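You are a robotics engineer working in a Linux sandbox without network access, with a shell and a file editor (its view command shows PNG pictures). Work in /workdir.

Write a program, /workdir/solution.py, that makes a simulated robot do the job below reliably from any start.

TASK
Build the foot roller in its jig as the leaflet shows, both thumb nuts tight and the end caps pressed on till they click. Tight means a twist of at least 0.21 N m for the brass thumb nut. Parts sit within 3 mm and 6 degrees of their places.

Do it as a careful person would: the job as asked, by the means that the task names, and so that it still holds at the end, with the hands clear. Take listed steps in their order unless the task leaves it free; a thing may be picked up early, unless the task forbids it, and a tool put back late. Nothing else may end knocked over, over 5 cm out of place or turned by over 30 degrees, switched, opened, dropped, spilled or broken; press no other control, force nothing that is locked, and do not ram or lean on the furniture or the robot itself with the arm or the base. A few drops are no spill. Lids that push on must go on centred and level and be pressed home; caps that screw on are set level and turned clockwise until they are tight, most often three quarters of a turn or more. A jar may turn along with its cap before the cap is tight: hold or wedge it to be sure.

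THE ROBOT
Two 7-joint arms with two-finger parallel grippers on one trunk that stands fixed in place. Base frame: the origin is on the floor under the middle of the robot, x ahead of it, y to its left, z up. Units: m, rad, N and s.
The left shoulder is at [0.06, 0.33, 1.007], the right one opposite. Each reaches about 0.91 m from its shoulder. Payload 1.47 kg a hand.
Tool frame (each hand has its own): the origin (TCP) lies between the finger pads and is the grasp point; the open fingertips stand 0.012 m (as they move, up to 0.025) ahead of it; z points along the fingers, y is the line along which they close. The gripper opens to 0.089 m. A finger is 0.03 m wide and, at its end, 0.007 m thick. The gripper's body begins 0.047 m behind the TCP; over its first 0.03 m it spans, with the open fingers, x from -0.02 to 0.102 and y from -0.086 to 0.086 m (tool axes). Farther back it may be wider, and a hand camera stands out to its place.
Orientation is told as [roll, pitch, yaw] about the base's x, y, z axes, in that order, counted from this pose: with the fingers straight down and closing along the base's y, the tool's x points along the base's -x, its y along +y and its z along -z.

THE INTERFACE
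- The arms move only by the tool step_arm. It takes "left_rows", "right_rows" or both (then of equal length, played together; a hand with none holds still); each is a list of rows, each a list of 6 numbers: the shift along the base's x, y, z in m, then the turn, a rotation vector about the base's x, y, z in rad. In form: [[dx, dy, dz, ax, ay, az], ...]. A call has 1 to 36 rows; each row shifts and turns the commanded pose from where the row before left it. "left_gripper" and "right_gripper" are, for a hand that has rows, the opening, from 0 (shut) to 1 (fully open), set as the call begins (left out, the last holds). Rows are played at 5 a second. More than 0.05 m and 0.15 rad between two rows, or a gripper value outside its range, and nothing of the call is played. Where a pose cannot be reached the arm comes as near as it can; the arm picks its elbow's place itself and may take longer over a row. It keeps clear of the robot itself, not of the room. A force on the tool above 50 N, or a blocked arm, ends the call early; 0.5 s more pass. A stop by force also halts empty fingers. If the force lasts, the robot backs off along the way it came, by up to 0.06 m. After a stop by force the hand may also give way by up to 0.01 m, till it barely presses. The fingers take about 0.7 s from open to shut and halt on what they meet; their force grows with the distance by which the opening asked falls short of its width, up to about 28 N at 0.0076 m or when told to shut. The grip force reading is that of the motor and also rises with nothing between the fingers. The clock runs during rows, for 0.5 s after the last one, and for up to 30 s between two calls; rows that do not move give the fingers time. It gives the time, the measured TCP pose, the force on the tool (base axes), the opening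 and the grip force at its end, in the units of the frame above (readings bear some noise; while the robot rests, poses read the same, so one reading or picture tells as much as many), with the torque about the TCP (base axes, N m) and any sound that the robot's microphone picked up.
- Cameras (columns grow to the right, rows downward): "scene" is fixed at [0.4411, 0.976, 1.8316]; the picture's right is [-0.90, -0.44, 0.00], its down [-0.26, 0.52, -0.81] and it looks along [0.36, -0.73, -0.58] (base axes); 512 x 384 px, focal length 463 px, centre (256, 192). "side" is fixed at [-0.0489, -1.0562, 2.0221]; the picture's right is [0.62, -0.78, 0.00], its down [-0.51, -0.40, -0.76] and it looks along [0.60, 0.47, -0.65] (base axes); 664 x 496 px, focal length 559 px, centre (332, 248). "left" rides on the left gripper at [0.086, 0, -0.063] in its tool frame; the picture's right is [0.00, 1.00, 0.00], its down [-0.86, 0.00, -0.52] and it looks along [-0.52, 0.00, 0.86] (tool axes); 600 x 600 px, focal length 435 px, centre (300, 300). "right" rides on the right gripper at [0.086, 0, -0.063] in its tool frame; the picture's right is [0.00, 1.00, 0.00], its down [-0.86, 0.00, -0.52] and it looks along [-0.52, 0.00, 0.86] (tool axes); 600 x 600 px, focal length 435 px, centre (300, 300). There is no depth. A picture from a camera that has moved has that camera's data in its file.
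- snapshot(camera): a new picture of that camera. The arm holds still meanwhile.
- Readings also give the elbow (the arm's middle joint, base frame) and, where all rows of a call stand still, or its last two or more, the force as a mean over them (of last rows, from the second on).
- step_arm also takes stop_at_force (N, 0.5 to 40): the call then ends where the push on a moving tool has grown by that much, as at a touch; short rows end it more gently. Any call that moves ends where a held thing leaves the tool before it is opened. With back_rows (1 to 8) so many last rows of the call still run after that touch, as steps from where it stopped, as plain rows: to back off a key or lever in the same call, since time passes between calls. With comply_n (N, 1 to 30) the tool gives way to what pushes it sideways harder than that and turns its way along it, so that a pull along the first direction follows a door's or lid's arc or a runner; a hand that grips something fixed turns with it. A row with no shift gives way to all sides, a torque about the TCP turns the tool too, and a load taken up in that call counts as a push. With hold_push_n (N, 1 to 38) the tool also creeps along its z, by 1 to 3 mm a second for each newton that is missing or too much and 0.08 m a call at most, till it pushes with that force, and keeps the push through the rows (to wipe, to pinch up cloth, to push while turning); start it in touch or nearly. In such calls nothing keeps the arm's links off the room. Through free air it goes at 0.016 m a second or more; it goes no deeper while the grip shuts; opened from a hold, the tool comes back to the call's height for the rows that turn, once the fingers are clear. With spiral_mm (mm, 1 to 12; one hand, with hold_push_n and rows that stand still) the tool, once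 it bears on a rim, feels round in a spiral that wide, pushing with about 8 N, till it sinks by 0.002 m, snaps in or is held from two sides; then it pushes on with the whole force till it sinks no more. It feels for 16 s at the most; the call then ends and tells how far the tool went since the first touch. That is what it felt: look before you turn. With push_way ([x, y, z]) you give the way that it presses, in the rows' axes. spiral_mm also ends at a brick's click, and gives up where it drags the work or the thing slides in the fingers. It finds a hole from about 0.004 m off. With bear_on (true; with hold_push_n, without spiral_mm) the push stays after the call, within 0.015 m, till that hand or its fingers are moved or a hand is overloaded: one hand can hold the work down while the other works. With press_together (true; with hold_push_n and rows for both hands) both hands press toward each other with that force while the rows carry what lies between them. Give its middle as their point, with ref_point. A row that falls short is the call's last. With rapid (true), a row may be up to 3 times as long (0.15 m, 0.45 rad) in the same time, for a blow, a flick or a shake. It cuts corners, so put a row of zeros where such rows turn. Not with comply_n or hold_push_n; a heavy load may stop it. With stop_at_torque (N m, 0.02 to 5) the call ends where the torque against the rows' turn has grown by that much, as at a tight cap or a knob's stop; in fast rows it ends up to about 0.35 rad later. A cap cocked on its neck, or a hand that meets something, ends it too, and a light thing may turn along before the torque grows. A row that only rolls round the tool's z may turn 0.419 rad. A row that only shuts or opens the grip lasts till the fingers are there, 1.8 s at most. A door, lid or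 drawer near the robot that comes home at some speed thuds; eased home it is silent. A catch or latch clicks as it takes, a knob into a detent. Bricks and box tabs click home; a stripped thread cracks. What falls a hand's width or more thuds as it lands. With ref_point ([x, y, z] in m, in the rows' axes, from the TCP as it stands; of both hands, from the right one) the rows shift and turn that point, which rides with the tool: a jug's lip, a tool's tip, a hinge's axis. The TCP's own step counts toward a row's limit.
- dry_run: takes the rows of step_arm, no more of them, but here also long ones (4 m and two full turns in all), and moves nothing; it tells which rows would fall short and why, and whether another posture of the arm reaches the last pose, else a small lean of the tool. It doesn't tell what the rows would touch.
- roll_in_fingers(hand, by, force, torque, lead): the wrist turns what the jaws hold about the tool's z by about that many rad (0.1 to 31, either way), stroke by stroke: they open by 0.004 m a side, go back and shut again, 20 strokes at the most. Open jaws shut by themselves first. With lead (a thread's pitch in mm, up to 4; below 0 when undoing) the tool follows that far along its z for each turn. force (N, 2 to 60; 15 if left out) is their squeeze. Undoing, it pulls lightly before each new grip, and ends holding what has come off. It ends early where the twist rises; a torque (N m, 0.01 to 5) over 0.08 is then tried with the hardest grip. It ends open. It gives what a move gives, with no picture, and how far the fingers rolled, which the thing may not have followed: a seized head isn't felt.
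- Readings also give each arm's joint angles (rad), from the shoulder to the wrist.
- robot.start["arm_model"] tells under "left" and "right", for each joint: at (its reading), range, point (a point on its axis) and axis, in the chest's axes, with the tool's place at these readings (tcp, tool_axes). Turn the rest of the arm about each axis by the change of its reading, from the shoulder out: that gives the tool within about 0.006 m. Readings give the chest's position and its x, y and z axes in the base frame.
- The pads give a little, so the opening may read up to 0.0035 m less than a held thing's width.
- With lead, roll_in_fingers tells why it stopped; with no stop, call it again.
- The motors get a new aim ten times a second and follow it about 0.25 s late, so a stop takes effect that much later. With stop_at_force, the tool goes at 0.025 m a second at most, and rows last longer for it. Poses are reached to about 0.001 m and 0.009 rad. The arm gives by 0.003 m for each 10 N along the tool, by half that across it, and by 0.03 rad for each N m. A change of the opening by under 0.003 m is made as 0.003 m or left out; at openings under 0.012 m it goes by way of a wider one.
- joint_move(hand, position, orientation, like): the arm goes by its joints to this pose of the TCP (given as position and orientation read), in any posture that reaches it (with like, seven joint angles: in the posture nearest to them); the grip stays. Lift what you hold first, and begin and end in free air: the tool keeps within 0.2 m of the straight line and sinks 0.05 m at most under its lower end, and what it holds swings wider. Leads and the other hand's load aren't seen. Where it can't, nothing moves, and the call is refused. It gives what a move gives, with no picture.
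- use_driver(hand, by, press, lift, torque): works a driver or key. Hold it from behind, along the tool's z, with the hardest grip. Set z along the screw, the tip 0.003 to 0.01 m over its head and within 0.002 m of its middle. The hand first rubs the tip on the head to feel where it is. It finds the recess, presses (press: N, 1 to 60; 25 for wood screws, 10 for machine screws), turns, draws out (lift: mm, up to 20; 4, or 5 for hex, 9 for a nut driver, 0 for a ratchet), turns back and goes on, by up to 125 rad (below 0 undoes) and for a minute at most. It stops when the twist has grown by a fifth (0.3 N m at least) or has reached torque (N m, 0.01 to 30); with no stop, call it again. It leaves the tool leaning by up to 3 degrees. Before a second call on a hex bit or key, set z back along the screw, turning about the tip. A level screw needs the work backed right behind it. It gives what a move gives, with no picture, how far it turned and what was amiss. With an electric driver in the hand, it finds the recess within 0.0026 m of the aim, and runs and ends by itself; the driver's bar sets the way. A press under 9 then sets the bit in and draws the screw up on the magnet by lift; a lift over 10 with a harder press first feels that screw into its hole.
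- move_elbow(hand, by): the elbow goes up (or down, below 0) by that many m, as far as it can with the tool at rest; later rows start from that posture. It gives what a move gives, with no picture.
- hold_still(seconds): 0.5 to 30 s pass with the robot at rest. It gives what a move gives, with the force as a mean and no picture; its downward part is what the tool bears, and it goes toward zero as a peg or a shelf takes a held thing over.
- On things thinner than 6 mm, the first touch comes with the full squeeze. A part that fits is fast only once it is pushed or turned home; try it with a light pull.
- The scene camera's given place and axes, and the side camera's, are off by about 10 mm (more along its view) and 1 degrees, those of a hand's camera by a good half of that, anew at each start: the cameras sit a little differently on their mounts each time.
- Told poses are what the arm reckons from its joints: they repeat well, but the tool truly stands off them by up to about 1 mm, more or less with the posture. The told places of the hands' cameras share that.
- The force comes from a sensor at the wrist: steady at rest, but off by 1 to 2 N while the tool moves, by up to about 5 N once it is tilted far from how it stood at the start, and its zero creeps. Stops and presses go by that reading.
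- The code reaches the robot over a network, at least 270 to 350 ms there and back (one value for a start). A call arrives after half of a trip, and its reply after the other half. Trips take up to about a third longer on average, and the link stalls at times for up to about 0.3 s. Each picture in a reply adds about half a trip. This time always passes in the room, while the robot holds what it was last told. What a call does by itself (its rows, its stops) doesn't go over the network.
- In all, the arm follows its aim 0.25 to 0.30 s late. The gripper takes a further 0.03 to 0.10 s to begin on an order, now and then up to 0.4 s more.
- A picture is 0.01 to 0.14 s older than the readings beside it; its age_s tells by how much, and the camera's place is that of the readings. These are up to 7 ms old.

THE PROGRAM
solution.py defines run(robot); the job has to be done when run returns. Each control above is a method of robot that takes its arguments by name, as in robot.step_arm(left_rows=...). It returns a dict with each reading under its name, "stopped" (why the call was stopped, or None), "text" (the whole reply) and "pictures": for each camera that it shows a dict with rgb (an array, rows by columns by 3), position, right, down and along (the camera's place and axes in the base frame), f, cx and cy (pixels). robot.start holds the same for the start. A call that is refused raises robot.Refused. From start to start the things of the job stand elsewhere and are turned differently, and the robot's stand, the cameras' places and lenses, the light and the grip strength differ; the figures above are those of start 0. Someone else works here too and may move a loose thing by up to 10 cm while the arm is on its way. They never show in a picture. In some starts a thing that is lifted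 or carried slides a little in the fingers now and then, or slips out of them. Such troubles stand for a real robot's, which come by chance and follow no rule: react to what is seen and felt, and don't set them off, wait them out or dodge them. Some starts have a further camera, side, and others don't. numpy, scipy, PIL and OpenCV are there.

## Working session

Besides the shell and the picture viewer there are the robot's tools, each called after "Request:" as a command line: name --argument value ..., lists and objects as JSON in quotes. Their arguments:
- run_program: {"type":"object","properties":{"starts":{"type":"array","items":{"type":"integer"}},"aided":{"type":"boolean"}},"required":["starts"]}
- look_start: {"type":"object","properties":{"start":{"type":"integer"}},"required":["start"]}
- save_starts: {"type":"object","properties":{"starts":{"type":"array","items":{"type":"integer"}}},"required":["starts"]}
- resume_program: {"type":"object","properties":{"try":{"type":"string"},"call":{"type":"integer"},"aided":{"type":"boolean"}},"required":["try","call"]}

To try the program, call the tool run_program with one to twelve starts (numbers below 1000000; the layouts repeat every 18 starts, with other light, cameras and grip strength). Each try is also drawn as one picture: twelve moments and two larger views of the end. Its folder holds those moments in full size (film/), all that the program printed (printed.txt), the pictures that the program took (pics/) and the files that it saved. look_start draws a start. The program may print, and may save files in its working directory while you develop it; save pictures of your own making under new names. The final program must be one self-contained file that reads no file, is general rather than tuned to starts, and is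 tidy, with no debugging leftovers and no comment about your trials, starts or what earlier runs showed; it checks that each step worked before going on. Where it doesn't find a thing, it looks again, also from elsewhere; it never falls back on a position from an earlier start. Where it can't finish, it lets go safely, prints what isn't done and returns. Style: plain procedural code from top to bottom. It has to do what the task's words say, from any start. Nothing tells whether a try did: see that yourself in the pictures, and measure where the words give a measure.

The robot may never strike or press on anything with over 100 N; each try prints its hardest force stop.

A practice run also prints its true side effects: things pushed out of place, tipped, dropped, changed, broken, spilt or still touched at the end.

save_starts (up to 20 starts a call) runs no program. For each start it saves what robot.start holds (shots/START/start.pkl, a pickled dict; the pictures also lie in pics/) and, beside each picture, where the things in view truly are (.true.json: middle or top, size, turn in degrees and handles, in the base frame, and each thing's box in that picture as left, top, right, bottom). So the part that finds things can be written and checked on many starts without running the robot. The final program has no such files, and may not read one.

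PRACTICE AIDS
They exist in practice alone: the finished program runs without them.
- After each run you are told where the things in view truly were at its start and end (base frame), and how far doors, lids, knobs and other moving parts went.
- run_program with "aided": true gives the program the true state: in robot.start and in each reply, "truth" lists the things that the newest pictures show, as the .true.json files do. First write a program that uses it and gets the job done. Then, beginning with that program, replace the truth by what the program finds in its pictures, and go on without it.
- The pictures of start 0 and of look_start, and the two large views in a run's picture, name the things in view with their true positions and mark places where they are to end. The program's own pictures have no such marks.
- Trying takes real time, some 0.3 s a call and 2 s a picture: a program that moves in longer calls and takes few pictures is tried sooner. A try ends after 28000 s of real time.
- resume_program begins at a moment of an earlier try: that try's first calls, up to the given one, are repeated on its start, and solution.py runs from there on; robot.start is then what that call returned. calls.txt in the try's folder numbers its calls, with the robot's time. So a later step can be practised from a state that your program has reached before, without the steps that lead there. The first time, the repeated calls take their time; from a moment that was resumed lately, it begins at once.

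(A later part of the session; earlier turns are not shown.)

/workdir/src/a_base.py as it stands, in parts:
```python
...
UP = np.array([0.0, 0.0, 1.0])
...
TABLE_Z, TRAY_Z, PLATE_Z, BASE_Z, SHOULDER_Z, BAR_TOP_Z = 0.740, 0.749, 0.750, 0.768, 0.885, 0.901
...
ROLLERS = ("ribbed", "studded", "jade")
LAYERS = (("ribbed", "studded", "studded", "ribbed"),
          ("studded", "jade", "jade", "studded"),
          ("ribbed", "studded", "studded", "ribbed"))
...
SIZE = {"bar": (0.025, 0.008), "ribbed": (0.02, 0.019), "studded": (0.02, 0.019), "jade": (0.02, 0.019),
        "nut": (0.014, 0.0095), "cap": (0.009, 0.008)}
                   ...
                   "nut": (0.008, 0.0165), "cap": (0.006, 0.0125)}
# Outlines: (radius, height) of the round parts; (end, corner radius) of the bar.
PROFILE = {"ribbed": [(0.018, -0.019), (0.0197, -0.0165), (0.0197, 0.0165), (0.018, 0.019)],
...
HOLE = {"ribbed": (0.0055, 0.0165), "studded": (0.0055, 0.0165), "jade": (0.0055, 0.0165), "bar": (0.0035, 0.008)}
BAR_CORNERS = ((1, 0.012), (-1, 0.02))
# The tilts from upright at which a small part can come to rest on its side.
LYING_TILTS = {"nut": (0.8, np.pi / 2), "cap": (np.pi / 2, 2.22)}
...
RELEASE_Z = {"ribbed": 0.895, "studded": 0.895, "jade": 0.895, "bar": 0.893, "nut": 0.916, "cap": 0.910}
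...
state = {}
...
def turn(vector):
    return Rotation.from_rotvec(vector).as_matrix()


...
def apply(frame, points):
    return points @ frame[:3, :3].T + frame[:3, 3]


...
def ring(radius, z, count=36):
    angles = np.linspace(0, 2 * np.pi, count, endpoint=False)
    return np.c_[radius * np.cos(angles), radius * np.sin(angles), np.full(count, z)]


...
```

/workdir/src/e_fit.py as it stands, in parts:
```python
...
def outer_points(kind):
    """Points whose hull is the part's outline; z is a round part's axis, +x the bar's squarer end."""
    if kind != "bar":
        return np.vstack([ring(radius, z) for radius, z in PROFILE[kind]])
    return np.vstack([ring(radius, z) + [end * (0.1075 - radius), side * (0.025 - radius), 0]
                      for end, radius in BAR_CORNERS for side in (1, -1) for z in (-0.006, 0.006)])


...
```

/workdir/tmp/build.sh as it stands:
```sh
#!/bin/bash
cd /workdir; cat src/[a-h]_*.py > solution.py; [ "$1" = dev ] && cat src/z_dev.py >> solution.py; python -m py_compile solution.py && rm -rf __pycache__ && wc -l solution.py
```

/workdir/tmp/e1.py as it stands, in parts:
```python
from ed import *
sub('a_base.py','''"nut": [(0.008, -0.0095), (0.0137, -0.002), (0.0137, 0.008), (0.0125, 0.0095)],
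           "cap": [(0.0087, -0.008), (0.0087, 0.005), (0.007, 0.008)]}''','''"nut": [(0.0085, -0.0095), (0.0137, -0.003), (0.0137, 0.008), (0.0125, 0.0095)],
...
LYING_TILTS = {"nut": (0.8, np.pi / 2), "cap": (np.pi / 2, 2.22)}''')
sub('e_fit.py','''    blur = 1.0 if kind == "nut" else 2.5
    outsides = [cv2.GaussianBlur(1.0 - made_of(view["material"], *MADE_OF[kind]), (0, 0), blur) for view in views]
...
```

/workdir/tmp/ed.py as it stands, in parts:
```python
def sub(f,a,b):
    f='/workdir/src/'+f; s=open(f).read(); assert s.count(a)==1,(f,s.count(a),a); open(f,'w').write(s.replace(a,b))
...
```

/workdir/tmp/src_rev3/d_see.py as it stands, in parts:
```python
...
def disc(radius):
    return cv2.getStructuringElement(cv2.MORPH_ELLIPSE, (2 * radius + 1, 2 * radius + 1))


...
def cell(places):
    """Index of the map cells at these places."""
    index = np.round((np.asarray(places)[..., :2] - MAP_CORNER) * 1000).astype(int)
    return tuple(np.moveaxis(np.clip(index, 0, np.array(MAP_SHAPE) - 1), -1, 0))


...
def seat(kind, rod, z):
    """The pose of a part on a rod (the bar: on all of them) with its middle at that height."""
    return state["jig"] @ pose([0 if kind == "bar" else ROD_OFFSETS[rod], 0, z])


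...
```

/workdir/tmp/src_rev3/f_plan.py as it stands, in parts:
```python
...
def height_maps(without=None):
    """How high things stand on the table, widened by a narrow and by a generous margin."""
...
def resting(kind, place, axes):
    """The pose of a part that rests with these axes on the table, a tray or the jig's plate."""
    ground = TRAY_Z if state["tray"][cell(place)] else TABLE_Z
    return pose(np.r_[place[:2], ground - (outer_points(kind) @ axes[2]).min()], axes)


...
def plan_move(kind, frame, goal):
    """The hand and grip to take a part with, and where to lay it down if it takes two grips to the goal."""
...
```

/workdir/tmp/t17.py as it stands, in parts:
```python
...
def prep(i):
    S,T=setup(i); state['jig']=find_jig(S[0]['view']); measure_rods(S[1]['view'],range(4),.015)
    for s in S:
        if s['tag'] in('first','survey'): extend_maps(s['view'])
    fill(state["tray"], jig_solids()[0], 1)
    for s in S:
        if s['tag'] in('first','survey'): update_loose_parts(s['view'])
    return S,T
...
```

```bash
cd /workdir/tmp; python - <<'E'
from ed import *
sub('e_fit.py','''    return np.vstack([ring(radius, z) + [end * (0.1075 - radius), side * (0.025 - radius), 0]
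                      for end, radius in BAR_CORNERS for side in (1, -1) for z in (-0.006, 0.006)])''','''    return np.vstack([ring(radius - inset, z) + [end * (0.1075 - radius), side * (0.025 - radius), 0]
                      for end, radius in BAR_CORNERS for side in (1, -1) for inset, z in BAR_EDGE])''')
sub('a_base.py','BAR_CORNERS = ((1, 0.012), (-1, 0.02))','BAR_CORNERS = ((1, 0.012), (-1, 0.02))\nBAR_EDGE = ((0.003, -0.008), (0, -0.006), (0, 0.006), (0.003, 0.008))')
sub('a_base.py','(end, corner radius) of the bar.','(end, corner radius) and (inset, height) of the bar.')
E
python t17.py | grep -v "^   right"; python t6.py bar; cat > t18.py <<'E'
from t17 import *
S,T=prep(5); H=height_maps()[0]; print(H[cell([.76,-.305])],[k for k,_ in state['loose']])
E
python t18.py
```

```text
0 [ 0.73 -0.2 ] [0.76, -0.505, 0.757] -90.0
 x [0. 1. 0.] [0.001 1.    0.   ]
True
1 [ 0.73 -0.2 ] [0.76, -0.505, 0.757] -90.0
 x [0. 1. 0.] [-0.  1.  0.]
True
8 [ 0.73 -0.1 ] [0.76, -0.405, 0.757] -90.0
 x [0. 1. 0.] [-0.001  1.     0.   ]
True
5 [ 0.73  -0.001] [0.76, -0.305, 0.757] -90.0
 x [0. 1. 0.] [-0.001  1.     0.   ]
True
('bar', 0) 19 min 0.90 med 0.92
0.765 ['ribbed', 'ribbed', 'ribbed', 'ribbed', 'studded', 'studded', 'jade', 'jade', 'bar', 'studded', 'studded', 'studded', 'studded', 'nut', 'cap', 'cap', 'nut']
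```

```bash
cd /workdir/tmp; cat > t_drop.py <<'E'
from t17 import *
from multiprocessing import Pool
import collections
JOBS=[(k,r,BASE_Z+.019+.038*l) for l,L in enumerate(LAYERS) for r,k in enumerate(L)]+[('bar',0,.893),('nut',0,.91),('nut',3,.91),('cap',1,.909),('cap',2,.909)]
def one(i):
    rng=np.random.default_rng(i+int(sys.argv[1])); S,T=prep(i); res=[]
    state['loose']=[(k,resting(k,F[:3,3],F[:3,:3] if k!='bar' else turn(UP*np.radians(next(t for t in T if 'bar' in t['name'])['yaw']+180)))) for k,F in state['loose']]
    for kind,rod,z in JOBS:
        goal=seat(kind,rod,RELEASE_Z[kind]); c=[f for k,f in state['loose'] if k==kind]
        if not c: continue
        P0=min(c,key=lambda f:np.linalg.norm(f[:2,3]-goal[:2,3])); state['loose']=[e for e in state['loose'] if e[1] is not P0]; base=list(state['loose'])
        for rep in range(1 if kind in ROLLERS else 3):
            state['loose']=list(base); H=height_maps()[0]; H=cv2.erode(H,disc(3))
            for _ in range(200):
                a=rng.uniform(0,2*np.pi); p=P0[:2,3]+rng.uniform(.02,.1)*np.array([np.cos(a),np.sin(a)])
                tilt=0 if kind=='bar' else rng.choice([0,np.pi/2,np.pi/2]+([np.pi,LYING_TILTS[kind][0 if kind=='nut' else 1]] if kind in LYING_TILTS else []))
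                P=resting(kind,p,turn(UP*rng.uniform(-.5,.5))@P0[:3,:3] if kind=='bar' else turn(UP*rng.uniform(0,6.28))@turn([0,tilt,0]))
                pts=apply(P,outer_points(kind))
                if state['table'][cell(pts)].all() and H[cell(pts)].max()<=pts[:,2].min()+.0015: break
            else: continue
            Q=P; out=''
            for leg in range(4):
                state['loose']=base+[(kind,P)]; pl=plan_move(kind,P,goal)
                if pl is None: out+='NONE'; break
                h,held,place=pl; out+=h[0].upper()+'%.2f'%np.arcsin(np.linalg.inv(held)[2,0])
                if place is None: break
                P=resting(kind,place[:3,3],place[:3,:3]); out+='>'
            else: out+='LOOP'
            gapn=min([np.linalg.norm(F[:2,3]-Q[:2,3])-SIZE[k][0]-SIZE[kind][0] for k,F in base if k!='bar']+[1])
            res.append((i,kind,round(tilt,1),out,Q,gapn,state['jig'][:2,3],base,list(state['built'])))
        state['loose']=base; state['built'].append((kind,rod,z))
    return res
if __name__=='__main__':
    cv2.setNumThreads(1)
    R=sum(Pool(2).map(one,range(18)),[]); pickle.dump(R,open('drop.pkl','wb'))
    C=collections.defaultdict(lambda:[0,0,0])
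    for r in R:
        c=C['roller' if r[1] in ROLLERS else r[1],r[2]]; c[0]+=1; c[1]+='>' in r[3]; c[2]+='NONE' in r[3] or 'LOOP' in r[3]
    for k in sorted(C): print(k[0],k[1],C[k])
    for r in R:
        if 'NONE' in r[3] or 'LOOP' in r[3]: print(r[0],r[1],r[2],r[3],r[4][:2,3],'rel',r[4][:2,3]-r[6],'axis',r[4][:2,2].round(1),'gap %.3f'%r[5])
E
time python t_drop.py 0 | cut -c1-130
```

```text
bar 0 [54, 6, 4]
cap 0.0 [28, 0, 0]
cap 1.6 [34, 7, 5]
cap 2.2 [18, 18, 0]
cap 3.1 [28, 27, 1]
nut 0.0 [21, 0, 0]
nut 0.8 [21, 2, 0]
nut 1.6 [47, 13, 4]
nut 3.1 [19, 19, 0]
roller 0.0 [62, 0, 0]
roller 1.6 [154, 18, 7]
0 ribbed 1.6 NONE [0.717 0.051] rel [-0.014  0.251] axis [-0.4  0.9] gap 0.006
0 bar 0 NONE [ 0.798 -0.521] rel [ 0.068 -0.321] axis [0. 0.] gap 0.158
1 studded 1.6 NONE [ 0.71  -0.607] rel [-0.02  -0.407] axis [0.4 0.9] gap 0.014
1 bar 0 NONE [ 0.775 -0.532] rel [ 0.045 -0.332] axis [0. 0.] gap 0.131
3 nut 1.6 NONE [ 0.499 -0.343] rel [-0.183 -0.193] axis [ 0.1 -1. ] gap 0.071
6 cap 1.6 NONE [ 0.62  -0.467] rel [-0.061 -0.467] axis [1.  0.3] gap 1.000
7 ribbed 1.6 NONE [0.558 0.021] rel [-0.072  0.122] axis [0.2 1. ] gap 0.028
7 bar 0 NONE [ 0.747 -0.435] rel [ 0.116 -0.335] axis [0. 0.] gap 0.206
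7 nut 1.6 NONE [ 0.596 -0.278] rel [-0.035 -0.177] axis [-1.   0.2] gap 0.099
8 ribbed 1.6 NONE [0.676 0.127] rel [-0.054  0.228] axis [0.8 0.6] gap 0.007
8 nut 1.6 NONE [ 0.637 -0.349] rel [-0.093 -0.249] axis [ 0.9 -0.4] gap 0.007
8 cap 3.1 NONE [ 0.563 -0.489] rel [-0.168 -0.388] axis [ 0. -0.] gap 1.000
9 jade 1.6 NONE [0.743 0.028] rel [0.062 0.228] axis [-0.9 -0.3] gap 0.013
9 cap 1.6 NONE [ 0.543 -0.659] rel [-0.138 -0.46 ] axis [1.  0.1] gap 1.000
10 nut 1.6 NONE [ 0.549 -0.144] rel [-0.131 -0.143] axis [-0.5 -0.9] gap 0.098
13 bar 0 NONE [ 0.797 -0.361] rel [ 0.117 -0.31 ] axis [0. 0.] gap 0.202
13 cap 1.6 NONE [ 0.51  -0.309] rel [-0.171 -0.259] axis [-0.9  0.4] gap 0.143
15 jade 1.6 NONE [0.695 0.261] rel [-0.036  0.311] axis [-0.6 -0.8] gap 0.007
15 studded 1.6 NONE [ 0.634 -0.428] rel [-0.096 -0.378] axis [0.3 1. ] gap 0.013
15 cap 1.6 NONE [ 0.56  -0.447] rel [-0.17  -0.397] axis [-1.  -0.2] gap 1.000
17 cap 1.6 NONE [ 0.511 -0.387] rel [-0.169 -0.338] axis [ 0. -1.] gap 1.000
real	5m1.724s
user	9m45.277s
sys	0m4.759s
```

```bash
cd /workdir; tmp/build.sh dev; df -h /workdir | tail -1; du -sh runs
```

```text
1418 solution.py
/dev/vda        252G  3.8G   78G   5% /
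2.3G	runs
```

Request:
run_program --starts '[72,73,74,75,76,77,80,82,83,86,87,88]' --aided true

```text
start 72: the program ran to its end; ended at 3437 s after 2425 calls; force stops 0; side effects: none; picture: runs/019_start72/film.png
truly, at the start (base frame, m): ribbed roller middle [0.648, 0.2, 0.768], turned -81.0 degrees; studded roller middle [0.734, 0.142, 0.768], turned -81.0 degrees; studded roller middle [0.678, -0.541, 0.768], turned -90.0 degrees; ribbed roller middle [0.682, -0.011, 0.768], turned -81.0 degrees; studded roller middle [0.678, -0.399, 0.768], turned -90.0 degrees; jade roller middle [0.628, 0.129, 0.768], turned -136.0 degrees; jade roller middle [0.764, 0.067, 0.768], turned -168.0 degrees; studded roller middle [0.678, -0.612, 0.768], turned -90.0 degrees; ribbed roller middle [0.705, 0.201, 0.768], turned 94.0 degrees; studded roller middle [0.678, -0.47, 0.768], turned -90.0 degrees; studded roller middle [0.671, 0.06, 0.768], turned -81.0 degrees; ribbed roller middle [0.757, 0.001, 0.768], turned -81.0 degrees; side bar middle [0.76, -0.505, 0.757], turned -90.0 degrees; brass thumb nut middle [0.608, -0.399, 0.758], turned 90.0 degrees; black end cap middle [0.587, -0.522, 0.757], turned 134.0 degrees; brass thumb nut middle [0.608, -0.47, 0.758], turned 90.0 degrees
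truly, at the end (base frame, m): ribbed roller middle [0.729, -0.268, 0.863], turned -63.0 degrees; studded roller middle [0.73, -0.176, 0.863], turned -63.0 degrees; studded roller middle [0.729, -0.268, 0.825], turned -69.0 degrees; ribbed roller middle [0.73, -0.13, 0.787], turned -70.0 degrees; studded roller middle [0.73, -0.176, 0.787], turned 39.0 degrees; jade roller middle [0.729, -0.222, 0.825], turned -125.0 degrees; jade roller middle [0.73, -0.177, 0.825], turned -136.0 degrees; studded roller middle [0.729, -0.222, 0.863], turned -12.0 degrees; ribbed roller middle [0.729, -0.131, 0.863], turned 41.0 degrees; studded roller middle [0.73, -0.222, 0.787], turned -11.0 degrees; studded roller middle [0.729, -0.13, 0.825], turned -73.0 degrees; ribbed roller middle [0.729, -0.268, 0.787], turned -61.0 degrees; side bar middle [0.729, -0.199, 0.893], turned -89.0 degrees; brass thumb nut middle [0.73, -0.13, 0.91], turned 111.0 degrees; brass thumb nut middle [0.729, -0.268, 0.91], turned 85.0 degrees; black end cap middle [0.729, -0.222, 0.909], turned 55.0 degrees
The foot roller is built.
t=3437 pics=126

start 73: the program ran to its end; ended at 1639 s after 831 calls; force stops 0; side effects: none; picture: runs/019_start73/film.png
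truly, at the start (base frame, m): ribbed roller middle [0.652, 0.211, 0.768], turned -90.0 degrees; studded roller middle [0.728, 0.14, 0.768], turned -90.0 degrees; studded roller middle [0.678, -0.541, 0.768], turned -90.0 degrees; ribbed roller middle [0.652, -0.002, 0.768], turned -90.0 degrees; studded roller middle [0.678, -0.399, 0.768], turned -90.0 degrees; jade roller middle [0.652, 0.14, 0.768], turned -90.0 degrees; jade roller middle [0.796, 0.09, 0.759], turned 103.0 degrees; studded roller middle [0.657, -0.611, 0.768], turned -168.0 degrees; ribbed roller middle [0.751, 0.197, 0.768], turned -177.0 degrees; studded roller middle [0.678, -0.47, 0.768], turned -90.0 degrees; studded roller middle [0.652, 0.069, 0.768], turned -90.0 degrees; ribbed roller middle [0.728, -0.002, 0.768], turned -90.0 degrees; side bar middle [0.76, -0.505, 0.757], turned -90.0 degrees; brass thumb nut middle [0.608, -0.399, 0.758], turned 90.0 degrees; black end cap middle [0.611, -0.523, 0.757], turned -103.0 degrees; brass thumb nut middle [0.608, -0.47, 0.758], turned 90.0 degrees
truly, at the end (base frame, m): ribbed roller middle [0.731, -0.269, 0.863], turned -177.0 degrees; studded roller middle [0.73, -0.177, 0.863], turned -64.0 degrees; studded roller middle [0.731, -0.269, 0.825], turned -127.0 degrees; ribbed roller middle [0.73, -0.269, 0.787], turned -151.0 degrees; studded roller middle [0.731, -0.178, 0.787], turned 60.0 degrees; jade roller middle [0.731, -0.223, 0.825], turned -83.0 degrees; jade roller middle [0.73, -0.177, 0.825], turned 40.0 degrees; studded roller middle [0.731, -0.223, 0.863], turned -82.0 degrees; ribbed roller middle [0.73, -0.131, 0.863], turned 83.0 degrees; studded roller middle [0.73, -0.223, 0.787], turned 38.0 degrees; studded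 roller middle [0.73, -0.131, 0.825], turned -71.0 degrees; ribbed roller middle [0.73, -0.131, 0.787], turned -62.0 degrees; side bar middle [0.731, -0.2, 0.893], turned -90.0 degrees; brass thumb nut middle [0.73, -0.131, 0.91], turned 109.0 degrees; brass thumb nut middle [0.73, -0.269, 0.91], turned 98.0 degrees; side bar board middle [0.69, -0.505, 0.744], turned -90.0 degrees
The foot roller is built.
t=1638 pics=115

start 74: the program ran to its end; ended at 1624 s after 767 calls; force stops 0; side effects: none; picture: runs/019_start74/film.png
truly, at the start (base frame, m): ribbed roller middle [0.505, 0.305, 0.768], turned -91.0 degrees; studded roller middle [0.565, 0.243, 0.768], turned -125.0 degrees; studded roller middle [0.528, -0.441, 0.768], turned -90.0 degrees; ribbed roller middle [0.5, 0.092, 0.768], turned -91.0 degrees; studded roller middle [0.528, -0.299, 0.768], turned -90.0 degrees; jade roller middle [0.503, 0.234, 0.768], turned -91.0 degrees; jade roller middle [0.595, 0.15, 0.768], turned 58.0 degrees; studded roller middle [0.523, -0.502, 0.768], turned -156.0 degrees; ribbed roller middle [0.581, 0.304, 0.768], turned -91.0 degrees; studded roller middle [0.528, -0.37, 0.768], turned -90.0 degrees; studded roller middle [0.502, 0.163, 0.768], turned -91.0 degrees; ribbed roller middle [0.576, 0.091, 0.768], turned -91.0 degrees; side bar middle [0.61, -0.405, 0.757], turned -90.0 degrees; brass thumb nut middle [0.458, -0.299, 0.758], turned 90.0 degrees; black end cap middle [0.458, -0.441, 0.757], turned 90.0 degrees; brass thumb nut middle [0.458, -0.37, 0.758], turned 90.0 degrees
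truly, at the end (base frame, m): ribbed roller middle [0.581, -0.169, 0.863], turned -153.0 degrees; studded roller middle [0.581, -0.076, 0.863], turned -180.0 degrees; studded roller middle [0.58, -0.168, 0.825], turned 52.0 degrees; ribbed roller middle [0.58, -0.169, 0.787], turned -95.0 degrees; studded roller middle [0.58, -0.076, 0.787], turned -108.0 degrees; jade roller middle [0.58, -0.122, 0.825], turned 177.0 degrees; jade roller middle [0.581, -0.076, 0.825], turned 9.0 degrees; studded roller middle [0.58, -0.122, 0.863], turned -86.0 degrees; ribbed roller middle [0.58, -0.031, 0.863], turned 163.0 degrees; studded roller middle [0.58, -0.122, 0.787], turned -54.0 degrees; studded roller middle [0.581, -0.03, 0.825], turned -103.0 degrees; ribbed roller middle [0.58, -0.031, 0.787], turned -99.0 degrees; side bar middle [0.58, -0.099, 0.893], turned -90.0 degrees; brass thumb nut middle [0.58, -0.031, 0.91], turned 112.0 degrees; black end cap middle [0.58, -0.077, 0.909], turned 142.0 degrees; brass thumb nut middle [0.58, -0.169, 0.91], turned -27.0 degrees
The foot roller is built.
t=1624 pics=112

start 75: the program ran to its end; ended at 1511 s after 760 calls; force stops 0; side effects: none; picture: runs/019_start75/film.png
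truly, at the start (base frame, m): ribbed roller middle [0.592, 0.27, 0.768], turned -88.0 degrees; studded roller middle [0.673, 0.119, 0.768], turned 32.0 degrees; studded roller middle [0.628, -0.491, 0.768], turned -90.0 degrees; ribbed roller middle [0.6, 0.057, 0.768], turned -88.0 degrees; studded roller middle [0.628, -0.349, 0.768], turned -90.0 degrees; jade roller middle [0.531, 0.194, 0.759], turned -108.0 degrees; jade roller middle [0.745, 0.132, 0.759], turned 151.0 degrees; studded roller middle [0.628, -0.562, 0.768], turned -90.0 degrees; ribbed roller middle [0.665, 0.203, 0.768], turned 42.0 degrees; studded roller middle [0.628, -0.42, 0.768], turned -90.0 degrees; studded roller middle [0.597, 0.128, 0.768], turned -88.0 degrees; ribbed roller middle [0.691, 0.048, 0.768], turned 136.0 degrees; side bar middle [0.702, -0.564, 0.757], turned -82.0 degrees; brass thumb nut middle [0.558, -0.349, 0.758], turned 90.0 degrees; black end cap middle [0.558, -0.491, 0.757], turned 90.0 degrees; brass thumb nut middle [0.558, -0.42, 0.758], turned 90.0 degrees
truly, at the end (base frame, m): ribbed roller middle [0.68, -0.219, 0.863], turned -120.0 degrees; studded roller middle [0.68, -0.127, 0.787], turned 13.0 degrees; studded roller middle [0.68, -0.127, 0.863], turned -16.0 degrees; ribbed roller middle [0.68, -0.22, 0.787], turned -79.0 degrees; studded roller middle [0.68, -0.173, 0.787], turned -24.0 degrees; jade roller middle [0.681, -0.173, 0.825], turned 102.0 degrees; jade roller middle [0.68, -0.127, 0.825], turned 121.0 degrees; studded roller middle [0.681, -0.173, 0.863], turned -6.0 degrees; ribbed roller middle [0.68, -0.081, 0.863], turned -8.0 degrees; studded roller middle [0.68, -0.22, 0.825], turned 24.0 degrees; studded roller middle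 [0.68, -0.081, 0.825], turned -80.0 degrees; ribbed roller middle [0.681, -0.081, 0.787], turned 157.0 degrees; side bar middle [0.681, -0.149, 0.893], turned -90.0 degrees; brass thumb nut middle [0.681, -0.081, 0.91], turned 98.0 degrees; black end cap middle [0.681, -0.127, 0.909], turned 124.0 degrees; brass thumb nut middle [0.68, -0.219, 0.91], turned 104.0 degrees
The foot roller is built.
t=1511 pics=114

start 76: the program ran to its end; ended at 1481 s after 744 calls; force stops 0; side effects: none; picture: runs/019_start76/film.png
truly, at the start (base frame, m): ribbed roller middle [0.496, 0.213, 0.768], turned -90.0 degrees; studded roller middle [0.598, 0.156, 0.768], turned -170.0 degrees; studded roller middle [0.528, -0.541, 0.768], turned -90.0 degrees; ribbed roller middle [0.496, 0.0, 0.768], turned -90.0 degrees; studded roller middle [0.528, -0.399, 0.768], turned -90.0 degrees; jade roller middle [0.516, 0.142, 0.768], turned -180.0 degrees; jade roller middle [0.572, 0.071, 0.768], turned -90.0 degrees; studded roller middle [0.528, -0.612, 0.768], turned -90.0 degrees; ribbed roller middle [0.572, 0.213, 0.768], turned -90.0 degrees; studded roller middle [0.528, -0.47, 0.768], turned -90.0 degrees; studded roller middle [0.496, 0.071, 0.768], turned -90.0 degrees; ribbed roller middle [0.572, 0.0, 0.768], turned -90.0 degrees; side bar middle [0.61, -0.505, 0.757], turned -90.0 degrees; brass thumb nut middle [0.458, -0.399, 0.758], turned 90.0 degrees; black end cap middle [0.458, -0.541, 0.757], turned 90.0 degrees; brass thumb nut middle [0.458, -0.47, 0.758], turned 90.0 degrees
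truly, at the end (base frame, m): ribbed roller middle [0.579, -0.269, 0.863], turned -123.0 degrees; studded roller middle [0.581, -0.177, 0.863], turned 158.0 degrees; studded roller middle [0.579, -0.27, 0.825], turned -84.0 degrees; ribbed roller middle [0.58, -0.269, 0.787], turned 151.0 degrees; studded roller middle [0.58, -0.177, 0.787], turned -51.0 degrees; jade roller middle [0.58, -0.223, 0.825], turned 153.0 degrees; jade roller middle [0.581, -0.178, 0.825], turned -136.0 degrees; studded roller middle [0.58, -0.223, 0.863], turned -11.0 degrees; ribbed roller middle [0.581, -0.131, 0.863], turned -106.0 degrees; studded roller middle [0.58, -0.224, 0.787], turned -20.0 degrees; studded roller middle [0.581, -0.132, 0.825], turned -132.0 degrees; ribbed roller middle [0.581, -0.131, 0.787], turned -128.0 degrees; side bar middle [0.581, -0.201, 0.893], turned -90.0 degrees; brass thumb nut middle [0.58, -0.131, 0.91], turned 103.0 degrees; black end cap middle [0.58, -0.177, 0.909], turned 133.0 degrees; brass thumb nut middle [0.58, -0.269, 0.91], turned 102.0 degrees
The foot roller is built.
t=1481 pics=110

start 77: the program ran to its end; ended at 1509 s after 751 calls; force stops 0; side effects: none; picture: runs/019_start77/film.png
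truly, at the start (base frame, m): ribbed roller middle [0.662, 0.411, 0.768], turned -93.0 degrees; studded roller middle [0.786, 0.285, 0.763], turned 98.0 degrees; studded roller middle [0.678, -0.351, 0.768], turned -21.0 degrees; ribbed roller middle [0.649, 0.198, 0.768], turned -93.0 degrees; studded roller middle [0.678, -0.199, 0.768], turned -90.0 degrees; jade roller middle [0.658, 0.34, 0.768], turned -93.0 degrees; jade roller middle [0.729, 0.264, 0.768], turned -93.0 degrees; studded roller middle [0.66, -0.444, 0.768], turned 174.0 degrees; ribbed roller middle [0.749, 0.35, 0.768], turned 132.0 degrees; studded roller middle [0.678, -0.27, 0.768], turned -90.0 degrees; studded roller middle [0.653, 0.269, 0.768], turned -93.0 degrees; ribbed roller middle [0.725, 0.193, 0.768], turned -93.0 degrees; side bar middle [0.76, -0.305, 0.757], turned -90.0 degrees; brass thumb nut middle [0.608, -0.199, 0.758], turned 90.0 degrees; black end cap middle [0.608, -0.341, 0.757], turned 90.0 degrees; brass thumb nut middle [0.608, -0.27, 0.758], turned 90.0 degrees
truly, at the end (base frame, m): ribbed roller middle [0.731, -0.068, 0.863], turned -146.0 degrees; studded roller middle [0.731, 0.023, 0.863], turned 51.0 degrees; ribbed roller middle [0.731, -0.069, 0.787], turned -91.0 degrees; studded roller middle [0.731, 0.023, 0.787], turned -20.0 degrees; jade roller middle [0.731, -0.022, 0.825], turned -154.0 degrees; jade roller middle [0.731, 0.024, 0.825], turned -174.0 degrees; studded roller middle [0.731, -0.023, 0.863], turned -121.0 degrees; ribbed roller middle [0.731, 0.069, 0.863], turned 74.0 degrees; studded roller middle [0.731, -0.022, 0.787], turned -45.0 degrees; studded roller middle [0.731, 0.069, 0.825], turned -169.0 degrees; ribbed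 roller middle [0.731, 0.069, 0.787], turned -99.0 degrees; side bar middle [0.732, 0.0, 0.893], turned -90.0 degrees; brass thumb nut middle [0.731, 0.069, 0.91], turned 125.0 degrees; black end cap middle [0.731, 0.023, 0.909], turned 128.0 degrees; brass thumb nut middle [0.731, -0.069, 0.91], turned 89.0 degrees; black end cap middle [0.731, -0.023, 0.909], turned 66.0 degrees
The foot roller is built.
t=1509 pics=110

start 80: the program ran to its end; ended at 2415 s after 1233 calls; force stops 0; side effects: none; picture: runs/019_start80/film.png
truly, at the start (base frame, m): ribbed roller middle [0.652, 0.307, 0.768], turned -92.0 degrees; studded roller middle [0.806, 0.206, 0.759], turned 79.0 degrees; studded roller middle [0.678, -0.441, 0.768], turned -90.0 degrees; ribbed roller middle [0.645, 0.094, 0.768], turned -92.0 degrees; studded roller middle [0.678, -0.299, 0.768], turned -90.0 degrees; jade roller middle [0.65, 0.236, 0.768], turned -92.0 degrees; jade roller middle [0.723, 0.163, 0.768], turned -92.0 degrees; studded roller middle [0.672, -0.585, 0.759], turned -7.0 degrees; ribbed roller middle [0.728, 0.305, 0.768], turned -92.0 degrees; studded roller middle [0.678, -0.37, 0.768], turned -90.0 degrees; studded roller middle [0.647, 0.165, 0.768], turned -92.0 degrees; ribbed roller middle [0.743, 0.085, 0.768], turned -128.0 degrees; side bar middle [0.76, -0.405, 0.757], turned -90.0 degrees; brass thumb nut middle [0.608, -0.299, 0.758], turned 90.0 degrees; black end cap middle [0.608, -0.441, 0.757], turned 90.0 degrees; brass thumb nut middle [0.608, -0.37, 0.758], turned 90.0 degrees
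truly, at the end (base frame, m): ribbed roller middle [0.732, -0.169, 0.863], turned -143.0 degrees; studded roller middle [0.73, -0.123, 0.863], turned 113.0 degrees; studded roller middle [0.731, -0.17, 0.825], turned -21.0 degrees; ribbed roller middle [0.731, -0.169, 0.787], turned -81.0 degrees; studded roller middle [0.731, -0.077, 0.787], turned -65.0 degrees; jade roller middle [0.73, -0.123, 0.825], turned -78.0 degrees; jade roller middle [0.731, -0.077, 0.825], turned -130.0 degrees; studded roller middle [0.731, -0.078, 0.863], turned -91.0 degrees; ribbed roller middle [0.732, -0.031, 0.863], turned -142.0 degrees; studded roller middle [0.731, -0.124, 0.787], turned -57.0 degrees; studded roller middle [0.732, -0.032, 0.825], turned -65.0 degrees; ribbed roller middle [0.731, -0.031, 0.787], turned -92.0 degrees; side bar middle [0.731, -0.101, 0.893], turned -91.0 degrees; brass thumb nut middle [0.731, -0.031, 0.91], turned 123.0 degrees; black end cap middle [0.731, -0.077, 0.909], turned 121.0 degrees; brass thumb nut middle [0.731, -0.169, 0.91], turned 114.0 degrees
The foot roller is built.
t=2415 pics=160

start 82: the program ran to its end; ended at 1798 s after 858 calls; force stops 0; side effects: none; picture: runs/019_start82/film.png
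truly, at the start (base frame, m): ribbed roller middle [0.615, 0.411, 0.768], turned -96.0 degrees; studded roller middle [0.684, 0.333, 0.768], turned -96.0 degrees; studded roller middle [0.625, -0.329, 0.768], turned 60.0 degrees; ribbed roller middle [0.595, 0.199, 0.768], turned -96.0 degrees; studded roller middle [0.628, -0.199, 0.768], turned -90.0 degrees; jade roller middle [0.618, 0.352, 0.768], turned 97.0 degrees; jade roller middle [0.748, 0.254, 0.759], turned -74.0 degrees; studded roller middle [0.614, -0.401, 0.768], turned 176.0 degrees; ribbed roller middle [0.703, 0.414, 0.768], turned 26.0 degrees; studded roller middle [0.628, -0.27, 0.768], turned -90.0 degrees; studded roller middle [0.602, 0.27, 0.768], turned -96.0 degrees; ribbed roller middle [0.671, 0.192, 0.768], turned -96.0 degrees; side bar middle [0.71, -0.305, 0.757], turned -90.0 degrees; brass thumb nut middle [0.558, -0.199, 0.758], turned 90.0 degrees; black end cap middle [0.558, -0.341, 0.757], turned 90.0 degrees; brass thumb nut middle [0.558, -0.27, 0.758], turned 90.0 degrees
truly, at the end (base frame, m): ribbed roller middle [0.68, -0.069, 0.863], turned -158.0 degrees; studded roller middle [0.681, 0.023, 0.863], turned -150.0 degrees; studded roller middle [0.68, -0.07, 0.825], turned 95.0 degrees; ribbed roller middle [0.679, -0.069, 0.787], turned -101.0 degrees; studded roller middle [0.681, 0.023, 0.787], turned -98.0 degrees; jade roller middle [0.681, 0.022, 0.825], turned 81.0 degrees; jade roller middle [0.68, -0.023, 0.825], turned 151.0 degrees; studded roller middle [0.68, -0.023, 0.863], turned -123.0 degrees; ribbed roller middle [0.681, 0.069, 0.863], turned -44.0 degrees; studded roller middle [0.681, -0.023, 0.787], turned -81.0 degrees; studded roller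 middle [0.681, 0.068, 0.825], turned -154.0 degrees; ribbed roller middle [0.68, 0.069, 0.787], turned -126.0 degrees; side bar middle [0.68, 0.0, 0.893], turned -90.0 degrees; brass thumb nut middle [0.681, 0.069, 0.91], turned 96.0 degrees; black end cap middle [0.681, 0.023, 0.909], turned 117.0 degrees; brass thumb nut middle [0.68, -0.069, 0.91], turned 107.0 degrees
The foot roller is built.
t=1798 pics=121

start 83: the program ran to its end; ended at 1371 s after 694 calls; force stops 0; side effects: none; picture: runs/019_start83/film.png
truly, at the start (base frame, m): ribbed roller middle [0.602, 0.211, 0.768], turned -90.0 degrees; studded roller middle [0.678, 0.14, 0.768], turned -90.0 degrees; studded roller middle [0.642, -0.554, 0.768], turned 176.0 degrees; ribbed roller middle [0.602, -0.002, 0.768], turned -90.0 degrees; studded roller middle [0.628, -0.399, 0.768], turned -90.0 degrees; jade roller middle [0.602, 0.14, 0.768], turned -90.0 degrees; jade roller middle [0.678, 0.069, 0.768], turned -90.0 degrees; studded roller middle [0.628, -0.612, 0.768], turned -90.0 degrees; ribbed roller middle [0.734, 0.219, 0.763], turned 100.0 degrees; studded roller middle [0.628, -0.47, 0.768], turned -90.0 degrees; studded roller middle [0.602, 0.069, 0.768], turned -90.0 degrees; ribbed roller middle [0.697, -0.009, 0.768], turned -123.0 degrees; side bar middle [0.71, -0.505, 0.757], turned -90.0 degrees; brass thumb nut middle [0.558, -0.399, 0.758], turned 90.0 degrees; black end cap middle [0.558, -0.541, 0.757], turned 90.0 degrees; brass thumb nut middle [0.558, -0.47, 0.758], turned 90.0 degrees
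truly, at the end (base frame, m): ribbed roller middle [0.68, -0.131, 0.863], turned -89.0 degrees; studded roller middle [0.68, -0.177, 0.863], turned -67.0 degrees; studded roller middle [0.68, -0.27, 0.825], turned 82.0 degrees; ribbed roller middle [0.68, -0.269, 0.787], turned -95.0 degrees; studded roller middle [0.679, -0.177, 0.787], turned -12.0 degrees; jade roller middle [0.68, -0.223, 0.825], turned -83.0 degrees; jade roller middle [0.68, -0.177, 0.825], turned -78.0 degrees; studded roller middle [0.679, -0.223, 0.863], turned -9.0 degrees; ribbed roller middle [0.679, -0.269, 0.863], turned 31.0 degrees; studded roller middle [0.68, -0.223, 0.787], turned -14.0 degrees; studded roller middle [0.68, -0.132, 0.825], turned -56.0 degrees; ribbed roller middle [0.68, -0.131, 0.787], turned -105.0 degrees; side bar middle [0.68, -0.2, 0.893], turned -90.0 degrees; brass thumb nut middle [0.68, -0.131, 0.91], turned 94.0 degrees; black end cap middle [0.646, -0.218, 0.76], turned -101.0 degrees; brass thumb nut middle [0.68, -0.269, 0.91], turned 98.0 degrees
Stopped because the end cap does not sit in its place. Not done: left end cap, right end cap.
t=1371 pics=118

start 86: the program ran to its end; ended at 1037 s after 517 calls; force stops 0; side effects: none; picture: runs/019_start86/film.png
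truly, at the start (base frame, m): ribbed roller middle [0.459, 0.303, 0.764], turned -171.0 degrees; studded roller middle [0.604, 0.238, 0.768], turned 159.0 degrees; studded roller middle [0.505, -0.438, 0.768], turned -117.0 degrees; ribbed roller middle [0.51, 0.098, 0.768], turned -90.0 degrees; studded roller middle [0.528, -0.299, 0.768], turned -90.0 degrees; jade roller middle [0.532, 0.281, 0.768], turned -36.0 degrees; jade roller middle [0.614, 0.167, 0.768], turned 47.0 degrees; studded roller middle [0.515, -0.584, 0.759], turned -173.0 degrees; ribbed roller middle [0.62, 0.322, 0.768], turned -75.0 degrees; studded roller middle [0.528, -0.37, 0.768], turned -90.0 degrees; studded roller middle [0.51, 0.169, 0.768], turned -90.0 degrees; ribbed roller middle [0.586, 0.098, 0.768], turned -90.0 degrees; side bar middle [0.614, -0.464, 0.757], turned -106.0 degrees; brass thumb nut middle [0.458, -0.299, 0.758], turned 90.0 degrees; black end cap middle [0.437, -0.421, 0.757], turned 111.0 degrees; brass thumb nut middle [0.458, -0.37, 0.758], turned 90.0 degrees
truly, at the end (base frame, m): ribbed roller middle [0.58, -0.031, 0.863], turned 172.0 degrees; studded roller middle [0.58, -0.077, 0.863], turned 117.0 degrees; studded roller middle [0.58, -0.169, 0.825], turned -48.0 degrees; ribbed roller middle [0.581, -0.169, 0.787], turned -106.0 degrees; studded roller middle [0.581, -0.077, 0.787], turned -106.0 degrees; jade roller middle [0.581, -0.123, 0.825], turned -94.0 degrees; jade roller middle [0.58, -0.077, 0.825], turned 11.0 degrees; studded roller middle [0.58, -0.123, 0.863], turned -72.0 degrees; ribbed roller middle [0.582, -0.169, 0.863], turned -117.0 degrees; studded roller middle [0.581, -0.122, 0.787], turned -52.0 degrees; studded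 roller middle [0.58, -0.031, 0.825], turned -89.0 degrees; ribbed roller middle [0.58, -0.031, 0.787], turned -85.0 degrees; side bar middle [0.614, -0.464, 0.757], turned -106.0 degrees; brass thumb nut middle [0.458, -0.299, 0.758], turned 90.0 degrees; black end cap middle [0.437, -0.421, 0.757], turned 111.0 degrees; brass thumb nut middle [0.458, -0.37, 0.758], turned 90.0 degrees
Stopped because the side bar cannot be put on. Not done: side bar, left thumb nut, right thumb nut, left end cap, right end cap.
t=1037 pics=115

start 87: the program ran to its end; ended at 891 s after 449 calls; force stops 0; side effects: sole frame tipped; sole frame was pushed out of place; picture: runs/019_start87/film.png
truly, at the start (base frame, m): ribbed roller middle [0.652, 0.361, 0.768], turned -90.0 degrees; studded roller middle [0.746, 0.29, 0.768], turned -12.0 degrees; studded roller middle [0.678, -0.391, 0.768], turned -90.0 degrees; ribbed roller middle [0.652, 0.148, 0.768], turned -90.0 degrees; studded roller middle [0.678, -0.249, 0.768], turned -90.0 degrees; jade roller middle [0.662, 0.294, 0.768], turned -19.0 degrees; jade roller middle [0.715, 0.209, 0.768], turned 167.0 degrees; studded roller middle [0.678, -0.462, 0.768], turned -90.0 degrees; ribbed roller middle [0.728, 0.361, 0.768], turned -90.0 degrees; studded roller middle [0.678, -0.32, 0.768], turned -90.0 degrees; studded roller middle [0.652, 0.219, 0.768], turned -90.0 degrees; ribbed roller middle [0.728, 0.148, 0.768], turned -90.0 degrees; side bar middle [0.774, -0.331, 0.757], turned 104.0 degrees; brass thumb nut middle [0.608, -0.249, 0.758], turned 90.0 degrees; black end cap middle [0.608, -0.391, 0.757], turned 90.0 degrees; brass thumb nut middle [0.608, -0.32, 0.758], turned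 90.0 degrees
truly, at the end (base frame, m): ribbed roller middle [0.532, -0.151, 0.759], turned 91.0 degrees; studded roller middle [0.594, -0.023, 0.763], turned -95.0 degrees; studded roller middle [0.625, -0.115, 0.771], turned -157.0 degrees; ribbed roller middle [0.67, -0.116, 0.78], turned -93.0 degrees; studded roller middle [0.669, -0.025, 0.776], turned -97.0 degrees; jade roller middle [0.624, -0.069, 0.769], turned 126.0 degrees; jade roller middle [0.631, -0.023, 0.769], turned 82.0 degrees; studded roller middle [0.586, -0.068, 0.762], turned -121.0 degrees; ribbed roller middle [0.6, 0.023, 0.761], turned -66.0 degrees; studded roller middle [0.668, -0.07, 0.778], turned -102.0 degrees; studded roller middle [0.638, 0.022, 0.768], turned -81.0 degrees; ribbed roller middle [0.681, 0.021, 0.778], turned -83.0 degrees; side bar middle [0.804, -0.047, 0.754], turned -90.0 degrees; brass thumb nut middle [0.734, 0.005, 0.766], turned -160.0 degrees; black end cap middle [0.608, -0.391, 0.757], turned 90.0 degrees; brass thumb nut middle [0.608, -0.32, 0.758], turned 90.0 degrees
Stopped because the thumb nut does not sit in its place. Not done: left thumb nut, right thumb nut, left end cap, right end cap.
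t=891 pics=108

start 88: the program ran to its end; ended at 1586 s after 806 calls; force stops 0; side effects: none; picture: runs/019_start88/film.png
truly, at the start (base frame, m): ribbed roller middle [0.552, 0.261, 0.768], turned -90.0 degrees; studded roller middle [0.706, 0.173, 0.759], turned 85.0 degrees; studded roller middle [0.578, -0.491, 0.768], turned -90.0 degrees; ribbed roller middle [0.552, 0.048, 0.768], turned -90.0 degrees; studded roller middle [0.578, -0.349, 0.768], turned -90.0 degrees; jade roller middle [0.552, 0.19, 0.768], turned -90.0 degrees; jade roller middle [0.628, 0.119, 0.768], turned -90.0 degrees; studded roller middle [0.578, -0.562, 0.768], turned -90.0 degrees; ribbed roller middle [0.628, 0.261, 0.768], turned -90.0 degrees; studded roller middle [0.578, -0.42, 0.768], turned -90.0 degrees; studded roller middle [0.552, 0.119, 0.768], turned -90.0 degrees; ribbed roller middle [0.628, 0.048, 0.768], turned -90.0 degrees; side bar middle [0.66, -0.455, 0.757], turned -90.0 degrees; brass thumb nut middle [0.508, -0.349, 0.758], turned 90.0 degrees; black end cap middle [0.5, -0.521, 0.757], turned -157.0 degrees; brass thumb nut middle [0.508, -0.42, 0.758], turned 90.0 degrees
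truly, at the end (base frame, m): ribbed roller middle [0.629, -0.22, 0.863], turned -84.0 degrees; studded roller middle [0.63, -0.127, 0.863], turned 68.0 degrees; studded roller middle [0.629, -0.219, 0.825], turned -10.0 degrees; ribbed roller middle [0.629, -0.219, 0.787], turned -79.0 degrees; studded roller middle [0.63, -0.127, 0.787], turned -64.0 degrees; jade roller middle [0.63, -0.174, 0.825], turned -117.0 degrees; jade roller middle [0.63, -0.127, 0.825], turned -132.0 degrees; studded roller middle [0.63, -0.173, 0.863], turned -8.0 degrees; ribbed roller middle [0.63, -0.081, 0.863], turned -144.0 degrees; studded roller middle [0.629, -0.173, 0.787], turned -57.0 degrees; studded roller middle [0.63, -0.082, 0.825], turned -80.0 degrees; ribbed roller middle [0.63, -0.081, 0.787], turned -114.0 degrees; side bar middle [0.629, -0.15, 0.893], turned -90.0 degrees; brass thumb nut middle [0.63, -0.081, 0.91], turned 116.0 degrees; black end cap middle [0.63, -0.127, 0.909], turned -84.0 degrees; brass thumb nut middle [0.63, -0.219, 0.91], turned 100.0 degrees
The foot roller is built.
t=1586 pics=112
```

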